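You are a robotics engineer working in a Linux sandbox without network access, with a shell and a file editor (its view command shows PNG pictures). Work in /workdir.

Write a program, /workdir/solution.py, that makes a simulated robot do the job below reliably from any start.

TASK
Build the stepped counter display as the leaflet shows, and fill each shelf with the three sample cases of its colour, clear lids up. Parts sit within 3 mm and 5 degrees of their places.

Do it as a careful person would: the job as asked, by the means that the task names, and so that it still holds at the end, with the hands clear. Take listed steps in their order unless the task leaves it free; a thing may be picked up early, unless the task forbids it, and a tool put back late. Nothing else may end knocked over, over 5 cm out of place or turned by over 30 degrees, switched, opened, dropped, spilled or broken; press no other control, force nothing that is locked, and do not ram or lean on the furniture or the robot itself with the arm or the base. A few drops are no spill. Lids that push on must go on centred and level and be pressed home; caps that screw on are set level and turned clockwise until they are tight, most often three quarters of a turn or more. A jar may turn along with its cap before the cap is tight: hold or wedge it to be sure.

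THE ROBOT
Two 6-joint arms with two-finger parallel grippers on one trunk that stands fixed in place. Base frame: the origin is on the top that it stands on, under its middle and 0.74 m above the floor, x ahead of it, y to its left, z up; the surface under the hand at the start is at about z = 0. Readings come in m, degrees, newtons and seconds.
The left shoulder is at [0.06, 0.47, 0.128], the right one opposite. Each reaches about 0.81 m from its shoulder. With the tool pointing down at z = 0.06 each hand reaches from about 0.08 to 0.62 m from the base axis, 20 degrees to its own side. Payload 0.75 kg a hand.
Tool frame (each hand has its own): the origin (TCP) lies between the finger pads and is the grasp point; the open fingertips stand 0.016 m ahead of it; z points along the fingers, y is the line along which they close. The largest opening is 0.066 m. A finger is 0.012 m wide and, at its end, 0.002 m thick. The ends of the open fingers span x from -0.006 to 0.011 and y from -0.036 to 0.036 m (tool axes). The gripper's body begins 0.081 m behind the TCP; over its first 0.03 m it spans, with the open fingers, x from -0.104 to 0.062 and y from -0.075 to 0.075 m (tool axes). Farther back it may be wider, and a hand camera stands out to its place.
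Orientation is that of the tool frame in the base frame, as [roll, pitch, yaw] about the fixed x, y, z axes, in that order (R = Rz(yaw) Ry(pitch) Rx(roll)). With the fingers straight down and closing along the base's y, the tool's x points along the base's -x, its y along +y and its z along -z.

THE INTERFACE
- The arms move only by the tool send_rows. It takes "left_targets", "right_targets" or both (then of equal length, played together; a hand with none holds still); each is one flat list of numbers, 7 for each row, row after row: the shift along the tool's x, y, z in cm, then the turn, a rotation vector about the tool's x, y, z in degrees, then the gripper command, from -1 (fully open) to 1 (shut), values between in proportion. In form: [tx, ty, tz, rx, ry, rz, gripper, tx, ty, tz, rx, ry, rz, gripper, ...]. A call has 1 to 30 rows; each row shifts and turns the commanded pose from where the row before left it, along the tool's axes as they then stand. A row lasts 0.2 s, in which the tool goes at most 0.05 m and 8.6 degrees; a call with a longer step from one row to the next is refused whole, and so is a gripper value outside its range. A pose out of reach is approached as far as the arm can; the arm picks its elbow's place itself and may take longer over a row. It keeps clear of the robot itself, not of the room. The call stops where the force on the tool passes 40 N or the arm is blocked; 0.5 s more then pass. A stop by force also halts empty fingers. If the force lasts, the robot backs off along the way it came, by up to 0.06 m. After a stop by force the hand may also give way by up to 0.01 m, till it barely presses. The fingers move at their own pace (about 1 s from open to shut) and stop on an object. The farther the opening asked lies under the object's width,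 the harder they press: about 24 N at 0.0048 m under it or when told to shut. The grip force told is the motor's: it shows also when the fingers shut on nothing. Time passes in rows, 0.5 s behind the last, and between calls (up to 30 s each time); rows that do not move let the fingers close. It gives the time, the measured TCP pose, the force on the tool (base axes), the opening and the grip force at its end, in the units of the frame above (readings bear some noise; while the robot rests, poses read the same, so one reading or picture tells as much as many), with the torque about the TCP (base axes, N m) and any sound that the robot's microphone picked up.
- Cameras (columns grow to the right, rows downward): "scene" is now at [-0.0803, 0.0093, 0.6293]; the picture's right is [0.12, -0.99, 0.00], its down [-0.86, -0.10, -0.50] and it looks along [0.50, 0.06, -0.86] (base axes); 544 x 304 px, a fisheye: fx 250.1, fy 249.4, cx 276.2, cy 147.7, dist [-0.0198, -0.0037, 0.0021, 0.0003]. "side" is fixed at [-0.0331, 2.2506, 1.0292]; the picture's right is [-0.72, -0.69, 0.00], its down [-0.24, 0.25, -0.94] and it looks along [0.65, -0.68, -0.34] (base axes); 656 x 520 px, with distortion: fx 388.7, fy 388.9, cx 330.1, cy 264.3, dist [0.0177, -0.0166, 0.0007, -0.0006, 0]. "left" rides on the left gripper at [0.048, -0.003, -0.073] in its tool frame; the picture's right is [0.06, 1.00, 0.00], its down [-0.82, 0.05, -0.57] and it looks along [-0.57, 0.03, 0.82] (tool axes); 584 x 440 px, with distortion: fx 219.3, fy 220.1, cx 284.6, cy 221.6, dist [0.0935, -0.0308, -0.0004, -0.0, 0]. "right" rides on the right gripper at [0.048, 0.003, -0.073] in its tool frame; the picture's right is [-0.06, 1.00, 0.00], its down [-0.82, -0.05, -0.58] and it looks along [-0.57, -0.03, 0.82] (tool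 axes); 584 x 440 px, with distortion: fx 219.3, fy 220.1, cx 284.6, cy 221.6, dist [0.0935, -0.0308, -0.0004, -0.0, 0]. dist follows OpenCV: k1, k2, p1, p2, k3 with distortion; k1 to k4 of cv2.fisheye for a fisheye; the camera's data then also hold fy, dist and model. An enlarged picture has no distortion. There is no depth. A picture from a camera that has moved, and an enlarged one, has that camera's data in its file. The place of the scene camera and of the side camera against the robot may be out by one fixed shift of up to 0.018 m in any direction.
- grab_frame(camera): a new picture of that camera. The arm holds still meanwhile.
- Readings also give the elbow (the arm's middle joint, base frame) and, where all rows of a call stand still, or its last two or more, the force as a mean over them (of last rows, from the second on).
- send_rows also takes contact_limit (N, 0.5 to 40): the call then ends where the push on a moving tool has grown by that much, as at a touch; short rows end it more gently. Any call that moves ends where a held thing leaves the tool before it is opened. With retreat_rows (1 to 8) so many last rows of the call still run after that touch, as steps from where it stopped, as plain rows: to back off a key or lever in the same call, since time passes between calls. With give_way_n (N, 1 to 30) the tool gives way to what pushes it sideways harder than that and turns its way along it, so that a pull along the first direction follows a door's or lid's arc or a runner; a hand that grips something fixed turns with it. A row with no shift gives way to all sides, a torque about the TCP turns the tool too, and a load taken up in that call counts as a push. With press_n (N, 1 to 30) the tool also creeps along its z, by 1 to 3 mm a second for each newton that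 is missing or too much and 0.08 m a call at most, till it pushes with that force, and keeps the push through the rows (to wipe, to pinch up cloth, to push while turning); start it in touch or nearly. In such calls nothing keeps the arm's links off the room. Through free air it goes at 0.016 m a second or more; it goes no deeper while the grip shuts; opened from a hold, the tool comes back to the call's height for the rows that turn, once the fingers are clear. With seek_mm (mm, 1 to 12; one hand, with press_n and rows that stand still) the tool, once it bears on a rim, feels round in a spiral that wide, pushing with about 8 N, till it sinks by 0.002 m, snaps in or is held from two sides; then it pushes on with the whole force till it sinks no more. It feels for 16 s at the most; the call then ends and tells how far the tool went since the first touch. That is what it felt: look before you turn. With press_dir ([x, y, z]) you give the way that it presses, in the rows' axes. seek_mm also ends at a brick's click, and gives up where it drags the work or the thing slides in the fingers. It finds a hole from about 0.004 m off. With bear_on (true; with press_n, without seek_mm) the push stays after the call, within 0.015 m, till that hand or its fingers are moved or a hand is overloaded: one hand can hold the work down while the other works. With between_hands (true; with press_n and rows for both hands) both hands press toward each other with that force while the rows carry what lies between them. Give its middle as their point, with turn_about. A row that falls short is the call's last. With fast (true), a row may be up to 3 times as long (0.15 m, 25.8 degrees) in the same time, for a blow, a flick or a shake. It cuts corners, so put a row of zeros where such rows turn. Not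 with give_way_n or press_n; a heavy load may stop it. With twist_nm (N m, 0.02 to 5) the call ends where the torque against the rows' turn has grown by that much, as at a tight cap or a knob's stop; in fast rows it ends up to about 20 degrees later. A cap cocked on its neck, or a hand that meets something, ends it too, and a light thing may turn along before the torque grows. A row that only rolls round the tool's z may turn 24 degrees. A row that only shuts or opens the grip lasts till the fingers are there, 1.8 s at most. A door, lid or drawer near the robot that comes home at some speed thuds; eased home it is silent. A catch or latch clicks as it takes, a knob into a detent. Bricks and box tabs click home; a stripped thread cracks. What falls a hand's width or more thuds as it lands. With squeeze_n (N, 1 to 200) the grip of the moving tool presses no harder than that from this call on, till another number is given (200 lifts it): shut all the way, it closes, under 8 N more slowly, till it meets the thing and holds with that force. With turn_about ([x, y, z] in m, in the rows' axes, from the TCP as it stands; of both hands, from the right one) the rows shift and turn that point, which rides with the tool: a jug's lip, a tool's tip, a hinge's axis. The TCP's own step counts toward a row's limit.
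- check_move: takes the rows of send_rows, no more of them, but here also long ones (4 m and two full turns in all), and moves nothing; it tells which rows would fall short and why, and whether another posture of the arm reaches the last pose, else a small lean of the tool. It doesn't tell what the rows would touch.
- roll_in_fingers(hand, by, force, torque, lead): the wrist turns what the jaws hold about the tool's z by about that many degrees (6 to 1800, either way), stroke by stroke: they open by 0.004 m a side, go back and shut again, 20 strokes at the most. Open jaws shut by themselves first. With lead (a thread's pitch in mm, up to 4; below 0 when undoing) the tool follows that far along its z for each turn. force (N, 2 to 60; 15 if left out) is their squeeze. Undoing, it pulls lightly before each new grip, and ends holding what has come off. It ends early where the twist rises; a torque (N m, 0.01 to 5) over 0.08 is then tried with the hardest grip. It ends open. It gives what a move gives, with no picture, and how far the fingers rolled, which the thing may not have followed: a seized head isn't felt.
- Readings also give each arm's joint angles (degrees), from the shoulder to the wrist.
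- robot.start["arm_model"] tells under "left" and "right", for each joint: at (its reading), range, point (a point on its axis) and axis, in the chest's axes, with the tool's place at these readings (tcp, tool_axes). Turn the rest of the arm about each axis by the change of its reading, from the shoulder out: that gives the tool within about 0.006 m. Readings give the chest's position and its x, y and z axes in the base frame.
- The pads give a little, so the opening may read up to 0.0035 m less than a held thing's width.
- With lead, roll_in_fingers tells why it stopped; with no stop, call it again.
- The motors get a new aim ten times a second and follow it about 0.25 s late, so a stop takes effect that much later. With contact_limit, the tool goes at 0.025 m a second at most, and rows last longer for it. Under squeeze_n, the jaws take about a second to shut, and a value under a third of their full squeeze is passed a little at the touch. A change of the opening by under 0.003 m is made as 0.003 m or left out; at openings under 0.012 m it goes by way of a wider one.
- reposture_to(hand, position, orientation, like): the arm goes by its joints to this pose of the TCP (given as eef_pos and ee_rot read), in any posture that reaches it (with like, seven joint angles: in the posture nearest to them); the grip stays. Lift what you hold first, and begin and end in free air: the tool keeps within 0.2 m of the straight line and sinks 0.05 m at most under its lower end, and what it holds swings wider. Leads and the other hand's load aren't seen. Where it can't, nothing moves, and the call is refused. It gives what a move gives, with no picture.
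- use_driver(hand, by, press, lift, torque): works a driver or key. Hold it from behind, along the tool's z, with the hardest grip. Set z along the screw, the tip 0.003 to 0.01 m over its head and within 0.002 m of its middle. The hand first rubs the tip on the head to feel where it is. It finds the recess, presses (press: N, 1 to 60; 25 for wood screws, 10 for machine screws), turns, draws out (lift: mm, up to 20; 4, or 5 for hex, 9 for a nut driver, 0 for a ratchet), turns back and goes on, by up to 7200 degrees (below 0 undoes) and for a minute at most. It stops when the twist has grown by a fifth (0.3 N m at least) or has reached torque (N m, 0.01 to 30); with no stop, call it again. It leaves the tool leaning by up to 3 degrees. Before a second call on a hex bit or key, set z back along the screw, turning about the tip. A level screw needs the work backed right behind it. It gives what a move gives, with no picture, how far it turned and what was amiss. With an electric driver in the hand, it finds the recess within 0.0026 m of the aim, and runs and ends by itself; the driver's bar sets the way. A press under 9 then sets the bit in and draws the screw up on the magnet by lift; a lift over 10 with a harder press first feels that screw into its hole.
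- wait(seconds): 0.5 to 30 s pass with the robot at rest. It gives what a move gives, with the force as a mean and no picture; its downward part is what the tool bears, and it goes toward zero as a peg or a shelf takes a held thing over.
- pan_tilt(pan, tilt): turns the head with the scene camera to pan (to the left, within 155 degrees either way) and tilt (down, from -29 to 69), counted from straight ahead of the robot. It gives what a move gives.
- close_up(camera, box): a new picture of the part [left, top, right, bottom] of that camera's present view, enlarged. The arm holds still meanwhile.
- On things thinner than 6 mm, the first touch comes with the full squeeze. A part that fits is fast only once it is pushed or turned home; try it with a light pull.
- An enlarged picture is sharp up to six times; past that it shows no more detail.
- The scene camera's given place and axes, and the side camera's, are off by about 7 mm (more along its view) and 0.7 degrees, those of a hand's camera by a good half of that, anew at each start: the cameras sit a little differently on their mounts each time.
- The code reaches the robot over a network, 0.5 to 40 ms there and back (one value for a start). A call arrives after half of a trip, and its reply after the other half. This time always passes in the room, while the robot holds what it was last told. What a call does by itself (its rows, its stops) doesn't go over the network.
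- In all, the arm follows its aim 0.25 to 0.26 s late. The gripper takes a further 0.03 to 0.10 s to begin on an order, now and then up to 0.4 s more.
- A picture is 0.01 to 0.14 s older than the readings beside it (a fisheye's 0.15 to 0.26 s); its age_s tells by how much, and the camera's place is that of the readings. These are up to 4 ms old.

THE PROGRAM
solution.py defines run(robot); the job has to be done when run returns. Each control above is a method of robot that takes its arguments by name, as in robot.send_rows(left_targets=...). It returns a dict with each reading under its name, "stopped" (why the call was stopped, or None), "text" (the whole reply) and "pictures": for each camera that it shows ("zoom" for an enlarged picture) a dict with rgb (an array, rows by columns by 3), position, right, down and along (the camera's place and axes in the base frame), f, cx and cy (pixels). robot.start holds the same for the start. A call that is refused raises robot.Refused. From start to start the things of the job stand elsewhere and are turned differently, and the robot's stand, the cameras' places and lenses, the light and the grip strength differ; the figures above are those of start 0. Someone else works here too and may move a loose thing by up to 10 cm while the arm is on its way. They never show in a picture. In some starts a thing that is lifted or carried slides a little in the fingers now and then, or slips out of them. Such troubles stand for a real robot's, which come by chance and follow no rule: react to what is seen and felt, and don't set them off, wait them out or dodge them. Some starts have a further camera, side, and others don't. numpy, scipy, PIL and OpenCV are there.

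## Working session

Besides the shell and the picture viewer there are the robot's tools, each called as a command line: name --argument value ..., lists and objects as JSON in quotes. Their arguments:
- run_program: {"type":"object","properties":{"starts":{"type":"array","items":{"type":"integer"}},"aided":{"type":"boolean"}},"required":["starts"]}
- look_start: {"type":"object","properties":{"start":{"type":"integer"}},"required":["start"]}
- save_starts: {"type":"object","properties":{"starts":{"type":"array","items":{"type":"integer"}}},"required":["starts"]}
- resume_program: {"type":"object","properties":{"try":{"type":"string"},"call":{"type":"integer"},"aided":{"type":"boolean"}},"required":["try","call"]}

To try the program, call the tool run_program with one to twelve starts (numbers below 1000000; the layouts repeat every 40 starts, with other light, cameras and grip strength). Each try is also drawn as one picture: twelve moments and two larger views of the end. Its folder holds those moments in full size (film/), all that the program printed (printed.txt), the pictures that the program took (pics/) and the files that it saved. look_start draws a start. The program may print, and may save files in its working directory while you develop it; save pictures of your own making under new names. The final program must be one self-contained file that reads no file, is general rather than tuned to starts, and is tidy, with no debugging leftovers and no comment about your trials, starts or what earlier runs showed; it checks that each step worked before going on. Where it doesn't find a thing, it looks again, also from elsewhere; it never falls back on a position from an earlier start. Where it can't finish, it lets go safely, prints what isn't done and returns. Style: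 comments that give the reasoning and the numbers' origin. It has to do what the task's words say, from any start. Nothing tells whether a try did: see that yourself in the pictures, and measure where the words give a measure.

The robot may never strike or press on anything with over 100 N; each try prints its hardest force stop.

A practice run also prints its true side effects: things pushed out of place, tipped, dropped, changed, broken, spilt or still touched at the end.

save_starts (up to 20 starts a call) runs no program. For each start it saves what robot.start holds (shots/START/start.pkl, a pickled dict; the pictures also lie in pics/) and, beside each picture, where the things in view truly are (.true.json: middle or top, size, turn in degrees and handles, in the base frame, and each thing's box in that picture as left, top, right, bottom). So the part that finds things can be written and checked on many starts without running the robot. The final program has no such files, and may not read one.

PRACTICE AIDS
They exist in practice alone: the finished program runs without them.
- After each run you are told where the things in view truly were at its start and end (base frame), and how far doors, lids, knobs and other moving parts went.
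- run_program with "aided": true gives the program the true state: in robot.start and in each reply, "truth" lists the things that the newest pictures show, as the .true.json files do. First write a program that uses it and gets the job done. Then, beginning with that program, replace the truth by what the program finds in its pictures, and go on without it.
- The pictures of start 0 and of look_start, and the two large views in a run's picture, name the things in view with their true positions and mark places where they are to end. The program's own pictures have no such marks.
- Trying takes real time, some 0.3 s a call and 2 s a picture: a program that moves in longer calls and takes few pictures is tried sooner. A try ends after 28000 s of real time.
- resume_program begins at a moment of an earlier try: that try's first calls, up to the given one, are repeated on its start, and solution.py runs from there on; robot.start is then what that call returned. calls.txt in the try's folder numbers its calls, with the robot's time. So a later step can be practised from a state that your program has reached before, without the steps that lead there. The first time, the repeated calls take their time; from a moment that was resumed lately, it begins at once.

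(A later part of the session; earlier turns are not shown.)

```bash
cd /workdir; wc -l src/*; ls dev; cat solution.py | head -60
```

```text
      0 src/__pycache__
     93 src/a_geom.py
     73 src/b_chain.py
    523 src/c_vision.py
    180 src/d_shapes.py
    262 src/e_arm.py
    447 src/f_scene.py
    286 src/g_plan.py
    295 src/h_work.py
     11 src/head.txt
    315 src/i_build.py
   2485 total
__pycache__
build.py
cal.py
calib.py
cams.pkl
drops.py
dv.py
e1.py
e2.py
e3.py
easel.pkl
ed.py
elb.py
ends.py
ex.py
ex2.py
fake.py
fal.py
fal2.py
fal3.py
fal4.py
harness.py
hs.py
ins.py
kin.py
kin0.py
lg
lid.py
log.txt
mk.sh
mock.py
mosaic.py
ms.py
ok.py
ov.py
plot.py
pshapes.py
raw.py
rect.py
rel.py
res.py
res2.py
sat.py
sat2.py
sheet.py
sheet2.py
slides.py
slides2.py
slides3.py
slides4.py
slips.py
smk.sh
smoke.py
src_059
sv.py
t1.py
t10.py
t10f.py
t11.py
t12.py
t13.py
t14.py
t15.py
t16.py
t17.py
t18.py
t19.py
t2.py
t20.py
t21.py
t22.py
t23.py
t24.py
t25.py
t26.py
t27.py
t28.py
t29.py
t3.py
t30.py
t31.py
t4.py
t5.pkl
t5.py
t6.py
t7.py
t8.py
t9.py
tile.py
tr
v
whole.py
why.py
world.py
# forced slips on the way: the fingers open a little in mid-travel
import sys; sys.path.insert(0,'/workdir/dev')
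from harness import *
import i_build,collections
from i_build import *
watch(Builder)
C=dict(count=dict(shelf=2),span=(0.15,1.0),seed=0,stop=None)
keep(Builder,'match_fallen'); keep(Builder,'sight_fallen')
done=collections.Counter(); trav=Builder.travel; ins=Builder.insert; armed=[None]; call=Proxy.__getattr__; R=[None]
def insert(s,arm,base,seat):
    k=len(s.places()); R[0]=R[0] or np.random.default_rng([C['seed'],int(abs(s.robot.start['left_eef_pos'][0])*1e4)])
    if base.rides_on(s.plinth) and done[k]<C['count'].get(arm.held.name,0) and gap(arm.held.T,base.T@seat)[0]>120:
        done[k]+=1; armed[0]=arm
    try: return ins(s,arm,base,seat)
    finally: armed[0]=None
Builder.insert=insert
def ga(p,name):
    f=call(p,name)
    def g(**k):
        arm=armed[0]
        if name!='send_rows' or not arm or arm.name+'_targets' not in k: return f(**k)
        armed[0]=None; key=arm.name+'_targets'; rows=np.reshape(k[key],(-1,7)); way=np.cumsum(norm(rows[:,:3]))
        at=int(np.searchsorted(way,way[-1]*R[0].uniform(*C['span']))); log('SLIP',arm.held.name,at,len(rows))
        rows=np.r_[rows,[[0]*6+[1]]*4][:at+2]; rows[at:,6]=1-2*(GRIPS[arm.held.name][0]+8)/66
        f(**{key:rows[-30:].ravel().tolist()} ) if len(rows)<=30 else (f(**{key:rows[:-30].ravel().tolist()}),f(**{key:rows[-30:].ravel().tolist()}))
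        r=dict(f(**{key:[0]*6+[1]})); r['stopped']='forced: the held thing left the tool'; return r
    return g
Proxy.__getattr__=ga
step=Builder.step
def st(s):
    if C['stop'] and s.places() and s.places()[0][0] in C['stop']: return False
    return step(s)
Builder.step=st
def run(robot): i_build.run(Proxy(robot))
C.update(count=dict(case=1),span=(0.35,0.98),seed=2)wc: src/__pycache__: Is a directory
```

```bash
cd /workdir; cat src/f_scene.py
```

```text
from e_arm import *


# ------------------------------------------------------------------ finding the things

TABLE = np.array([[0.22, -0.56], [0.72, 0.56]])  # the part of the table's top where things are looked for
HOLDERS = {'cheek': (92, 8, 12), 'header': (8, 105, 25)}
# The parts, those first that hide others or stand free: name, colour and how many.
KINDS = [('shelf', 'yellow', 1), ('shelf', 'pink', 1), ('cheek', 'wood', 2), ('header', 'blue', 1), ('shelf', 'teal', 1),
         *(('case', colour, 3) for colour in STEPS)]
GRIPPED = {name: count for name, _, count in KINDS}
LEVEL = spread((1, 1, 0.2), (0.05, 0.05, 0.5))  # how well a thing that stands level is known after a fit
SEATED = spread((0.4, 0.3, 0.2), (0.3, 0.1, 0.2))  # and a part on the display
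# The share of a thing's edges that has to show where it is believed to be; about half of what a good view gives.
CLEAR = {'plinth': 0.38, 'cheek': 0.42, 'shelf': 0.5, 'case': 0.36, 'header': 0.45, 'tray': 0.4, 'easel': 0.25}


def on_table(points):
    return ((points[..., :2] > TABLE[0]) & (points[..., :2] < TABLE[1])).all(-1)


class Scene:
    """What is known of the things on the table. Their frame is that of the scene camera, set level."""

    def __init__(self, robot):
        self.robot = robot
        self.left, self.right = self.arms = Arm(robot, 'left'), Arm(robot, 'right')
        self.shapes = {'plinth': plinth_shape(), 'cheek': cheek_shape(), 'shelf': shelf_shape(), 'case': case_shape(),
                       'header': header_shape(), 'easel': easel_shape(),
                       'board': block_shape((-96, 96), (-103, 103), (0, BOARD))}
        self.things, self.views, self.doubted = [], [], []
        self.head = self.lens = self.white = None
        self.fallen = None  # the part that last left the fingers or the display, where it probably lies
        self.level = False

    def named(self, name, colour=None):
        return [thing for thing in self.things if thing.name == name and colour in (None, thing.colour)]

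    @property
    def plinth(self):
        return self.named('plinth')[0]

    def missing(self, part):
        return len(self.named(part.name, part.colour)) < GRIPPED[part.name]

    def strays(self):
        return [part for part in [self.fallen] if part and self.missing(part)]

    def blockers(self):
        return self.things + self.left.figure.bodies + self.right.figure.bodies

    def aim_head(self, pan, tilt):
        self.robot.pan_tilt(pan=pan, tilt=tilt)
        self.robot.wait(seconds=0.5)
        self.lens = self.robot.grab_frame(camera='scene')['pictures']['scene']
        self.head = Body('head', local=pose(self.lens['position']))

    def scene_view(self, points, aspect=1.0, least=70):
        turn = pose(turn=camera_pose(self.lens)[:3, :3])
        box = box_around(carry(inv(self.head.T @ turn), points), self.lens, aspect, least)
        picture = self.robot.close_up(camera='scene', box=box)['pictures']['zoom']
        camera = Body('camera', local=pose(turn=camera_pose(picture)[:3, :3]), parent=self.head)
        if self.white is None:
            view = View(picture, camera)
            grid = np.stack(np.meshgrid(*np.linspace(*TABLE, 60).T, 0), -1)[:, :, 0]
            self.white = white_of(view.sample(view.rgb, view.project(grid)))
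        return View(picture, camera, self.white)

    def hand_view(self, arm, points=None, least=130):
        """The hand camera's view of the points, or all of its view."""
        box = [0, 0, *arm.lens['rgb'].shape[1::-1]]
        if points is not None:
            eye = arm.mount.T @ pose(turn=arm.lens_pose[:3, :3])
            box = box_around(carry(inv(eye), points), arm.lens, box[3] / box[2], least)
        picture = self.robot.close_up(camera=arm.name, box=box)['pictures']['zoom']
        if arm.white is None:
            arm.white = white_of(picture['rgb'].astype(float))
        camera = Body('camera', local=pose(turn=(inv(arm.reading.T) @ camera_pose(picture))[:3, :3]), parent=arm.mount)
        return View(picture, camera, arm.white)

    def find_fingers(self, arm):
        """The camera sits some mm off its given place; the outline of the open fingers shows where it is.

        They are nearly as dark as the trays. So the hand turns, and each pixel is taken where it is brightest.
        """
        fingers, views = arm.figure.fingers, []
        for turn in (0, 80, 40, -80, -40):
            arm.follow([arm.parking @ flat(0, 0, 0, turn)])
            arm.note(self.robot.wait(seconds=0.5))
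            views.append(self.hand_view(arm, carry(arm.hand.T, np.array(list(product((-15, 20), (-55, 55), (-5, 25)))) * MM)))
        arm.follow([arm.parking])
        # All below a third of the table's brightness is made equal, which hides the edges within the fingers.
        rgb, (cx, cy) = np.max([view.rgb for view in views], 0).clip(50), views[0].centre
        view = View({'rgb': rgb, 'f': views[0].f, 'cx': cx, 'cy': cy}, views[0].camera)
        fit = Fit([(view, fingers)], {arm.mount: spread(4.5, 0.45)}, [])
        starts = [[pose(arm.lens_pose[:3, 3] + arm.lens_pose[:3, 2] * ahead * MM, rot('z', turn))]
                  for ahead, turn in product(range(-16, 17, 2), (-0.7, 0, 0.7))]
        fit.search(view, fingers, 60, starts, keep=30).refine()
        self.last_fit = fit  # DBG
        log('fingers', round(fit.quality(), 2), show(arm.mount.local @ pose(-arm.lens_pose[:3, 3])))

    def wide_view(self):
        self.views.append(self.scene_view(np.array(list(product((0.12, 0.74), (-0.55, 0.55), (0,)))), 0.6))
        return self.views[-1]

    def closer(self, centre, reach):
        """A sharp view of everything within reach of the centre, from this survey's pictures if one has it."""
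        cube = np.array(list(product((-1, 1), (-1, 1), (-0.2, 0.4))))
        for view in self.views:
            if view.f > 700 and view.shows(centre + cube * reach):
                return view
        self.views.append(self.scene_view(centre + cube * max(1.1 * reach, 0.15)))
        return self.views[-1]

    def unexplained(self, view, thing):
        """The pixels of the thing's colour that no other thing accounts for, with letters and glints filled in."""
        # Wood and yellow are alike, and they also show in the print and in glints on other parts.
        others = [other for other in self.things if other.colour and not other.rides_on(thing)
                  and thing.colour in ('wood', 'yellow', other.colour)]
        size = 1 + int(view.f / 600)
        mask = cv2.morphologyEx(view.coloured(thing.colour).astype(np.uint8), cv2.MORPH_CLOSE, np.ones((4 * size - 1,) * 2))
        return mask & ~view.covered(others, grow=size)

    def blobs(self, thing):
        """Middles of the unexplained patches of the thing's colour, largest first."""
        patches = []
        for view in self.views:
            _, _, stats, middles = cv2.connectedComponentsWithStats(self.unexplained(view, thing))
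            points = view.on_level(middles[1:], thing.shape.middle[2])
            areas = stats[1:, cv2.CC_STAT_AREA] * (norm(points - view.camera.T[:3, 3]) / view.f) ** 2
            patches += [(a, p) for a, p in zip(areas, points) if a > 0.06 * thing.shape.radius ** 2 and on_table(p)]
        blobs = []
        for _, point in sorted(patches, key=lambda patch: -patch[0]):
            if all(norm(point - other) > 0.25 * thing.shape.radius + 0.005 for other in blobs):
                blobs.append(point)
        return blobs

    def colour_share(self, view, thing):
        """How much of what the view should show of a thing has its colour."""
        seen = view.paint_on(thing, self.unexplained(view, thing), self.blockers())
        return seen.sum() / (len(seen) + 1)

    def lid_merit(self, part, views):
        """A factor on a fit: over 0.65 where a case's base shows the full colour and its lid does not, else under 0.4.

        The edges can hardly tell the two halves apart. The root forgives a base that lies in shadow.
        """
        if part.name != 'case':
            return 1
        lid, merit = Body('lid', part.shape, part.T @ part.shape.turned_over), 1
        for half in (part, lid):
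            vivid = np.concatenate([view.paint_on(half, view.coloured(part.colour, True), self.blockers() + [part, lid])
                                    for view in views])
            merit *= (np.sum(vivid == (half is part)) + 20) / (len(vivid) + 20)  # a sliver of 20 dots decides nothing
        return np.cbrt(merit)

    def family(self, thing):
        return [other for other in self.things if other.rides_on(thing) and other is not thing] + [thing]

    def floor_at(self, thing, point):
        """The height of what a thing stands on at this point: parts may be on a tray, the rest is on the table."""
        trays = self.named('tray')
        on_tray = not trays[1:] or any((np.abs(carry(inv(tray.T), point)) < tray.shape.corners.max(0))[:2].all()
                                       for tray in trays)
        return TRAY_FLOOR * MM * (thing.name in GRIPPED and on_tray)

    def levelled(self, thing):
        """The thing's pose if it stands level on the table or its tray."""
        return flat(*thing.T[:2, 3], self.floor_at(thing, thing.T[:3, 3]), yaw_of(thing.T))

    def settle(self, thing):
        """Sets right what is certain about a thing's pose, so that small errors cannot add up; gives the rest's spread."""
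        if thing.askew:
            return spread(2.5, 4)
        thing.local = self.levelled(thing) if thing.parent is None else thing.seat
        return LEVEL if thing.parent is None else SEATED

    def forget(self, thing):
        self.things = [other for other in self.things if not other.rides_on(thing)]

    def match(self, thing, view, starts, reach):
        """Fits a thing that is within reach of one of these poses, and tells how much of its edge shows."""
        bodies = self.family(thing)
        height, tilt = (1, 0.15) if self.level else (12, 0.6)
        thing.local = starts[len(starts) // 2]
        fit = Fit([(view, bodies)], {thing: spread((300, 300, height), (tilt, tilt, 1000))}, {*self.blockers(), thing})
        radius = reach * view.f / norm(thing.T[:3, 3] - view.camera.T[:3, 3])
        colour = {}
        if thing.colour:
            # Where another thing is, this one may be hidden.
            others = view.covered([other for other in self.things if other.colour and other not in bodies])
            colour = dict(paint=self.unexplained(view, thing) + 0.5 * others,
                          judge=lambda: self.colour_share(view, thing) ** 2)
        fit.search(view, bodies, radius, [[start] for start in starts], **colour)
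        # Now that the turn is right, a second search settles where along its long edges the thing lies.
        return fit.search(view, bodies, 30, keep=3, **colour).refine().quality()

    def turns(self, thing, view, centre):
        """The thing's poses at the centre, turned every way; from one to the next its ends move by 6 pixels."""
        step = min(6 * norm(centre - view.camera.T[:3, 3]) / (view.f * thing.shape.radius) / DEG, 15)
        period = 360 / len(thing.shape.alike) if not any(t.colour for t in self.family(thing)[:-1]) else 360
        return [flat(*centre[:2], self.floor_at(thing, centre), yaw) for yaw in np.arange(0, period, step)]

    def find(self, thing, given=None):
        """Tries the unexplained patches of the thing's colour till it fits one. given: the only view to use."""
        shape, best = thing.shape, (0, thing.T)
        blobs = self.blobs(thing)[:5]
        # The near part of a thing may be hidden; then its middle lies nearer than that of its patch.
        for blob in blobs[:1] + [blob - (0.25 * shape.radius, 0, 0) for blob in blobs[:1]] + blobs[1:]:
            view = given or self.closer(blob, shape.radius + 0.01)
            quality = self.match(thing, view, self.turns(thing, view, blob), 0.015 + 0.35 * shape.radius)
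            share = self.colour_share(view, thing)
            log(f'find {thing.name} {thing.colour} {(thing.T[:3, 3] / MM).round(1)} {yaw_of(thing.T):.0f} q{quality:.2f} c{share:.2f}')
            if share > 0.4 and quality > best[0] and on_table(thing.T[:3, 3]):
                best = quality, thing.T
            if best[0] > CLEAR[thing.name] + 0.12:
                break
        thing.local = best[1]
        return best[0] > CLEAR[thing.name]

    def find_new(self, name, colour, count=1, given=None):
        while len(self.named(name, colour)) < count:
            thing = Body(name, self.shapes[name], colour=colour)
            if name in HOLDERS and not self.named('tray')[1:]:
                self.things.append(Body('holder', holder_shape(*HOLDERS[name]), parent=thing))
            if not self.find(thing, given):
                return self.forget(thing)
            self.things.append(thing)

    def refind(self, thing, reach):
        """Fits a thing, with all that is on it, within reach of where it was; tells whether it is there."""
        before = thing.local
        view = self.closer(thing.T[:3, 3], thing.shape.radius + reach) if thing.name != 'easel' else self.wide_view()
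        turn = min(reach / thing.shape.radius / DEG, 30)
        starts = [before @ flat(0, 0, 0, yaw) for yaw in np.linspace(-turn, turn, 2 * int(turn / 3) + 3)]
        stayed = Fit([(view, self.family(thing))], {thing: 2 * LEVEL}, self.blockers()).refine().quality(), thing.local
        moved = self.match(thing, view, starts, reach), thing.local
        quality, thing.local = moved if moved[0] > stayed[0] + 0.04 else stayed
        share = self.colour_share(view, thing) if thing.colour else 1
        there = quality > CLEAR[thing.name] and share > 0.3
        log(f'refind {thing.name} {thing.colour} q{quality:.2f} c{share:.2f}', show(inv(before) @ thing.local), '' if there else 'GONE')
        thing.local = self.levelled(thing) if there else before
        return there

    def resting(self, part):
        """The part's pose after it has sunk straight down onto what is under it."""
        ghost = Body(part.name, part.shape, part.T)
        while carry(ghost.T, part.shape.corners)[:, 2].min() > 0.002 and (room := clearance([ghost], self.things, 0.01)) > -0.001:
            ghost.local = shifted(ghost.T, -UP * max(room, 0.002))
        return ghost.T

    def room_at(self, points):
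        """How far each point is from the table and the things, below 0 inside them."""
        return np.min([points[:, 2]] + [solid.distance(carry(inv(thing.T), points))
                                        for thing in self.things for solid in thing.shape.solids], 0)

    def can_lie(self, part):
        """Whether the part's pose is one of rest: not sunk into the table or another thing, and borne round its middle."""
        inner = carry(part.T, part.shape.painted)
        dots = np.concatenate([inner] + [carry(part.T, solid.dots) for solid in part.shape.solids])
        props = np.float32(dots[self.room_at(dots) < 0.007, :2])
        if np.mean(self.room_at(inner) < 0) > 0.25 or not len(props):
            return False
        return cv2.pointPolygonTest(cv2.convexHull(props), carry(part.T, part.shape.middle)[:2].tolist(), True) > -0.012

    def patch(self, view, part):
        """The pixels of the largest stray patch of the part's colour; a cheek in front does not cut it in two."""
        pixel = norm(part.T[:3, 3] - view.camera.T[:3, 3]) / view.f
        known = [thing for thing in self.things if thing.colour == part.colour or thing.name == 'header']
        mask = view.coloured(part.colour) & ~view.covered(known, grow=int(0.003 / pixel))
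        mask &= on_table(view.on_level(np.stack(np.meshgrid(*map(np.arange, view.size)), -1), 0.02))
        mask = cv2.morphologyEx(mask.astype(np.uint8), cv2.MORPH_OPEN, np.ones((int(0.003 / pixel) + 1,) * 2))
        labels = mask * cv2.connectedComponents(cv2.dilate(mask, np.ones((int(0.015 / pixel),) * 2)))[1]
        areas = np.bincount(labels[labels > 0], minlength=1) * pixel ** 2
        return (labels == areas.argmax()) & (areas.max() > 0.1 * part.shape.radius ** 2)

    def sight_fallen(self, part, view):
        """Likely poses, the best first, of a fallen part where its colour shows; none if it does not."""
        patch = self.patch(view, part)
        if not patch.any():
            return []
        middle, sides, angle = cv2.minAreaRect(cv2.findNonZero(patch.astype(np.uint8)))
        if part.name != 'shelf':
            ray = np.array([view.on_level(middle, z) for z in np.arange(0.12, -0.004, -0.002)])
            part.local = flat(*ray[np.argmax(self.room_at(ray) < 0.004)], yaw_of(part.T))
            return [self.resting(part)]
        # A shelf's length lies in the plane through the eye and the patch's length; it may slope by up to 50 degrees.
        angle = (angle + 90 * (sides[1] > sides[0])) * DEG
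        ahead = unit(view.rays(middle))
        across = unit(np.cross(np.cross(ahead, view.rays(middle + np.array([np.cos(angle), np.sin(angle)]))), ahead))
        lengths = [across * np.cos(a) + ahead * np.sin(a) for a in np.arange(-75, 76, 3) * DEG]
        frames = [np.c_[unit(np.cross(y, UP)), y, unit(UP - y * y[2])] for y in lengths if abs(y[2]) < np.sin(50 * DEG)]
        guesses = []
        for z, roll in product((0.015, 0.06), range(0, 360, 20)):
            fit = Fit([(view, [part])], {part: spread(20, 8)}, self.blockers() + [part])
            starts = [[part.shape.centred(view.on_level(middle, z), frame @ rot('y', roll))] for frame in frames]
            fit.search(view, [part], 0.04 * view.f / norm(part.T[:3, 3] - view.camera.T[:3, 3]), starts, patch, keep=3)
            guesses.append((fit.refine().merit() * fit.quality(), part.T))
        guesses = [T for _, T in sorted(guesses, key=lambda guess: -guess[0])[:12]]
        return [T for _, T in self.rank_fallen(part, guesses, [view])]

    def rank_fallen(self, part, guesses, views):
        """Refines each guess at a fallen part's pose. Gives how much of its edge shows, and the pose; the best first."""
        def refined(T):
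            part.local = T
            for _ in range(2):
                fit = Fit([(view, [part]) for view in views], {part: np.r_[[0.004] * 3, part.shape.turns_by(0.0015)]},
                          self.blockers() + [part]).hunt().refine()
            # Edges of other things that show where the part would hide them tell against it.
            (found, expected), covered = fit.tally(), {view: np.uint8(view.covered([part], 2)) for view in views}
            against = sum(p.view.sample(covered[p.view], p.pixels()[None])[0] @ p.match(1.0)[1] for p in known)
            quality = max(found - 0.5 * against, 0) / (expected + 3) * self.lid_merit(part, views)
            possible = self.can_lie(part)
            log('   r', round(found), round(against), round(expected), round(np.arccos(part.T[2, 2]) / DEG))
            return -fit.merit(quality * (0.5 + 0.5 * possible)), quality * possible, part.local

        known = Fit([(view, self.things) for view in views], {view.camera: spread(0.5, 0.1) for view in views},
                    self.blockers()).refine().pieces
        results = sorted(map(refined, guesses), key=lambda result: result[0])
        # Its outline is the same when it is turned over.
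        results += [refined(T @ part.shape.turned_over) for _, _, T in results[:2]]
        results.sort(key=lambda result: result[0])
        log('  guesses', [(-round(float(m)), round(float(q), 2), round(np.arccos(T[2, 2]) / DEG)) for m, q, T in results])
        part.local = results[0][2]  # DBG
        self.last_fit = Fit([(view, [part]) for view in views], {part: spread(0.01, 0.01)}, self.blockers() + [part]).refine()  # DBG
        return [result[1:] for result in results]

    def match_fallen(self, part, rest, guesses, views):
        """Fits a part that may have bounced and tumbled from its pose at rest, and tells how much of its edge shows."""
        random, guesses, middle = np.random.default_rng(0), [rest, *guesses], carry(rest, part.shape.middle)
        # How wild the tries are, and by how much they are tipped over: a case may lie on any side.
        tries = [(0.3, 0), (1, 0), (1.5, 0)] + [(0.4, tipped) for tipped in range(30, 181, 30) if part.name == 'case']
        for (view, other), (wild, tipped) in product((views, views[::-1]), tries):
            steps = random.normal(size=(100, 6)) * np.r_[0.015, 0.015, 0.008, part.shape.turns_by(0.005) * (1, 1, 2)] * wild
            turns = [rot('z', yaw) @ rot('y', tipped) if part.name == 'case' else rest[:3, :3] for yaw in np.arange(100) * 3.6]
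            starts = [[part.shape.centred(middle + step[:3], turn @ from_step(step)[:3, :3])] for step, turn in zip(steps, turns)]
            fit = Fit([(view, [part]) for view in views], {part: spread(15, 6)}, self.blockers() + [part])
            # Through its lid an upright case shows little colour.
            paint = ~view.covered(self.named(part.name)) * (0.3 + view.coloured(part.colour) * (tipped > 45))
            fit.search(view, [part], 0.03 * view.f / norm(middle - view.camera.T[:3, 3]), starts, paint,
                       lambda: self.lid_merit(part, [view]))
            # One view leaves the distance open; the other settles it.
            ray = unit(carry(part.T, part.shape.middle) - view.camera.T[:3, 3])
            fit.search(other, [part], 8, [[shifted(part.T, ray * far * MM)] for far in range(-30, 31, 3)], keep=2,
                       judge=lambda: self.lid_merit(part, views))
            guesses.append(part.T)
        quality, part.local = self.rank_fallen(part, guesses, views)[0]
        return quality

    def check_display(self):
        """Doubts those of the display's uppermost parts that the scene camera does not see on their seats."""
        parts = self.family(self.plinth)[:-1]
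        if parts and not self.strays():  # a part that is not yet found may hide them
            view = self.scene_view(np.concatenate([carry(part.T, part.shape.corners) for part in parts]))
            for part in parts:
                self.settle(part)
            fit = Fit([(view, parts + [self.plinth])], {self.plinth: LEVEL, **{part: SEATED for part in parts}},
                      self.blockers()).refine()
            log('display', [(part.name[:2], round(float(fit.quality(part)), 2)) for part in parts])
            for part in parts:
                bears = any(other.parent is part or (part.name == 'cheek' and other.name == 'shelf') for other in parts)
                if not bears and fit.quality(part) < CLEAR[part.name] and fit.tally(part)[1] > 10 and part not in self.doubted:
                    self.doubted.append(part)
                    part.seat = None

    def verify(self):
        """Makes sure that each thing is where it was. A part that is not is forgotten, other things are followed."""
        self.views = []
        self.wide_view()
        missing = []
        for thing in [thing for thing in self.things if thing.parent is None]:
            if not self.refind(thing, 0.008):
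                missing.append(thing)
        for thing in missing:
            if thing.name in GRIPPED:
                self.forget(thing)
        for thing in missing:
            if thing.name not in GRIPPED and not self.refind(thing, 0.11) and thing is self.plinth:
                before = thing.local
                if not self.find(thing):
                    thing.local = before
                    raise Lost(thing)

    def find_parts(self):
        for kind in KINDS:
            self.find_new(*kind)

    def survey(self):
        self.verify()
        self.find_parts()
        self.check_display()

    def find_easel(self):
        """The leaflet stands between the robot and the work, facing away."""
        easel = Body('easel', self.shapes['easel'])
        starts = [flat(x, y, 0, yaw) for x, y, yaw in product(np.arange(0.24, 0.39, 0.028), np.arange(-0.24, 0.25, 0.03),
                                                              range(-18, 19, 3))]
        quality = self.match(easel, self.views[0], starts, 0.028)
        log('easel', (easel.T[:3, 3] / MM).round(1), round(yaw_of(easel.T), 1), round(quality, 2))
        if quality > 0.25:
            self.things.append(easel)

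    def find_tray(self, parts, half_y):
        """A tray lies under these parts and is turned as the first of them."""
        tray = Body('tray', tray_shape(half_y))
        centre = np.mean([part.T[:3, 3] for part in parts], 0)
        view = self.closer(centre, 0.17)
        starts = [flat(*centre[:2], 0, yaw_of(parts[0].T) + turn) for turn in range(-6, 7, 2)]
        quality = self.match(tray, view, starts, 0.14)
        log('tray', (tray.T[:3, 3] / MM).round(1), round(yaw_of(tray.T), 1), round(quality, 2))
        if quality > 0.25:
            self.things.append(tray)

    def level_head(self):
        """Corrects the scene camera's height and tilt: the things' sizes are known and they stand level,
        the plinth on the table and the rest on trays."""
        things = [thing for thing in self.things if thing.parent is None]
        fit = Fit([(view, [thing for thing in things if view.shows(thing.T[:3, 3])]) for view in self.views],
                  {self.head: spread((0, 0, 14), (0.8, 0.8, 0)),
                   **{thing: spread((30, 30, 0.2), (0.05, 0.05, 3)) for thing in things}}, self.blockers())
        fit.believed[1:] = [flat(*thing.T[:2, 3], TRAY_FLOOR * MM * (thing.name != 'plinth'), yaw_of(thing.T))
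                            for thing in things]
        fit.refine(((4, 1.8), (4, 1.5), (3, 1.0)))
        self.level = True
        log('head', (to_step(inv(fit.believed[0]) @ self.head.T) / [MM, MM, MM, DEG, DEG, DEG]).round(2))

    def first_survey(self):
        # The first aim has the table's working part in the middle of the picture; the others are for looking again.
        for aim in ((0, 46), (8, 38), (-8, 54)):
            self.things, self.views = [], []
            self.aim_head(*aim)
            self.wide_view()
            for kind in [('plinth', 'wood')] + KINDS[:3]:
                self.find_new(*kind)
            if all(self.named(name) for name in ('plinth', 'cheek', 'shelf')):
                break
        else:
            raise Trouble('the plinth or its parts are nowhere to be seen')
        self.level_head()
        self.find_easel()
        self.find_tray(self.named('cheek'), 150)
        self.find_new('header', 'blue')
        self.find_new('shelf', 'teal')
        self.find_tray(self.named('shelf') + self.named('header'), 120)
        for holder in self.named('holder'):
            holder.put(holder.T, min(self.named('tray'), key=lambda tray: gap(tray.T, holder.T)[0], default=None))
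        self.find_parts()
```

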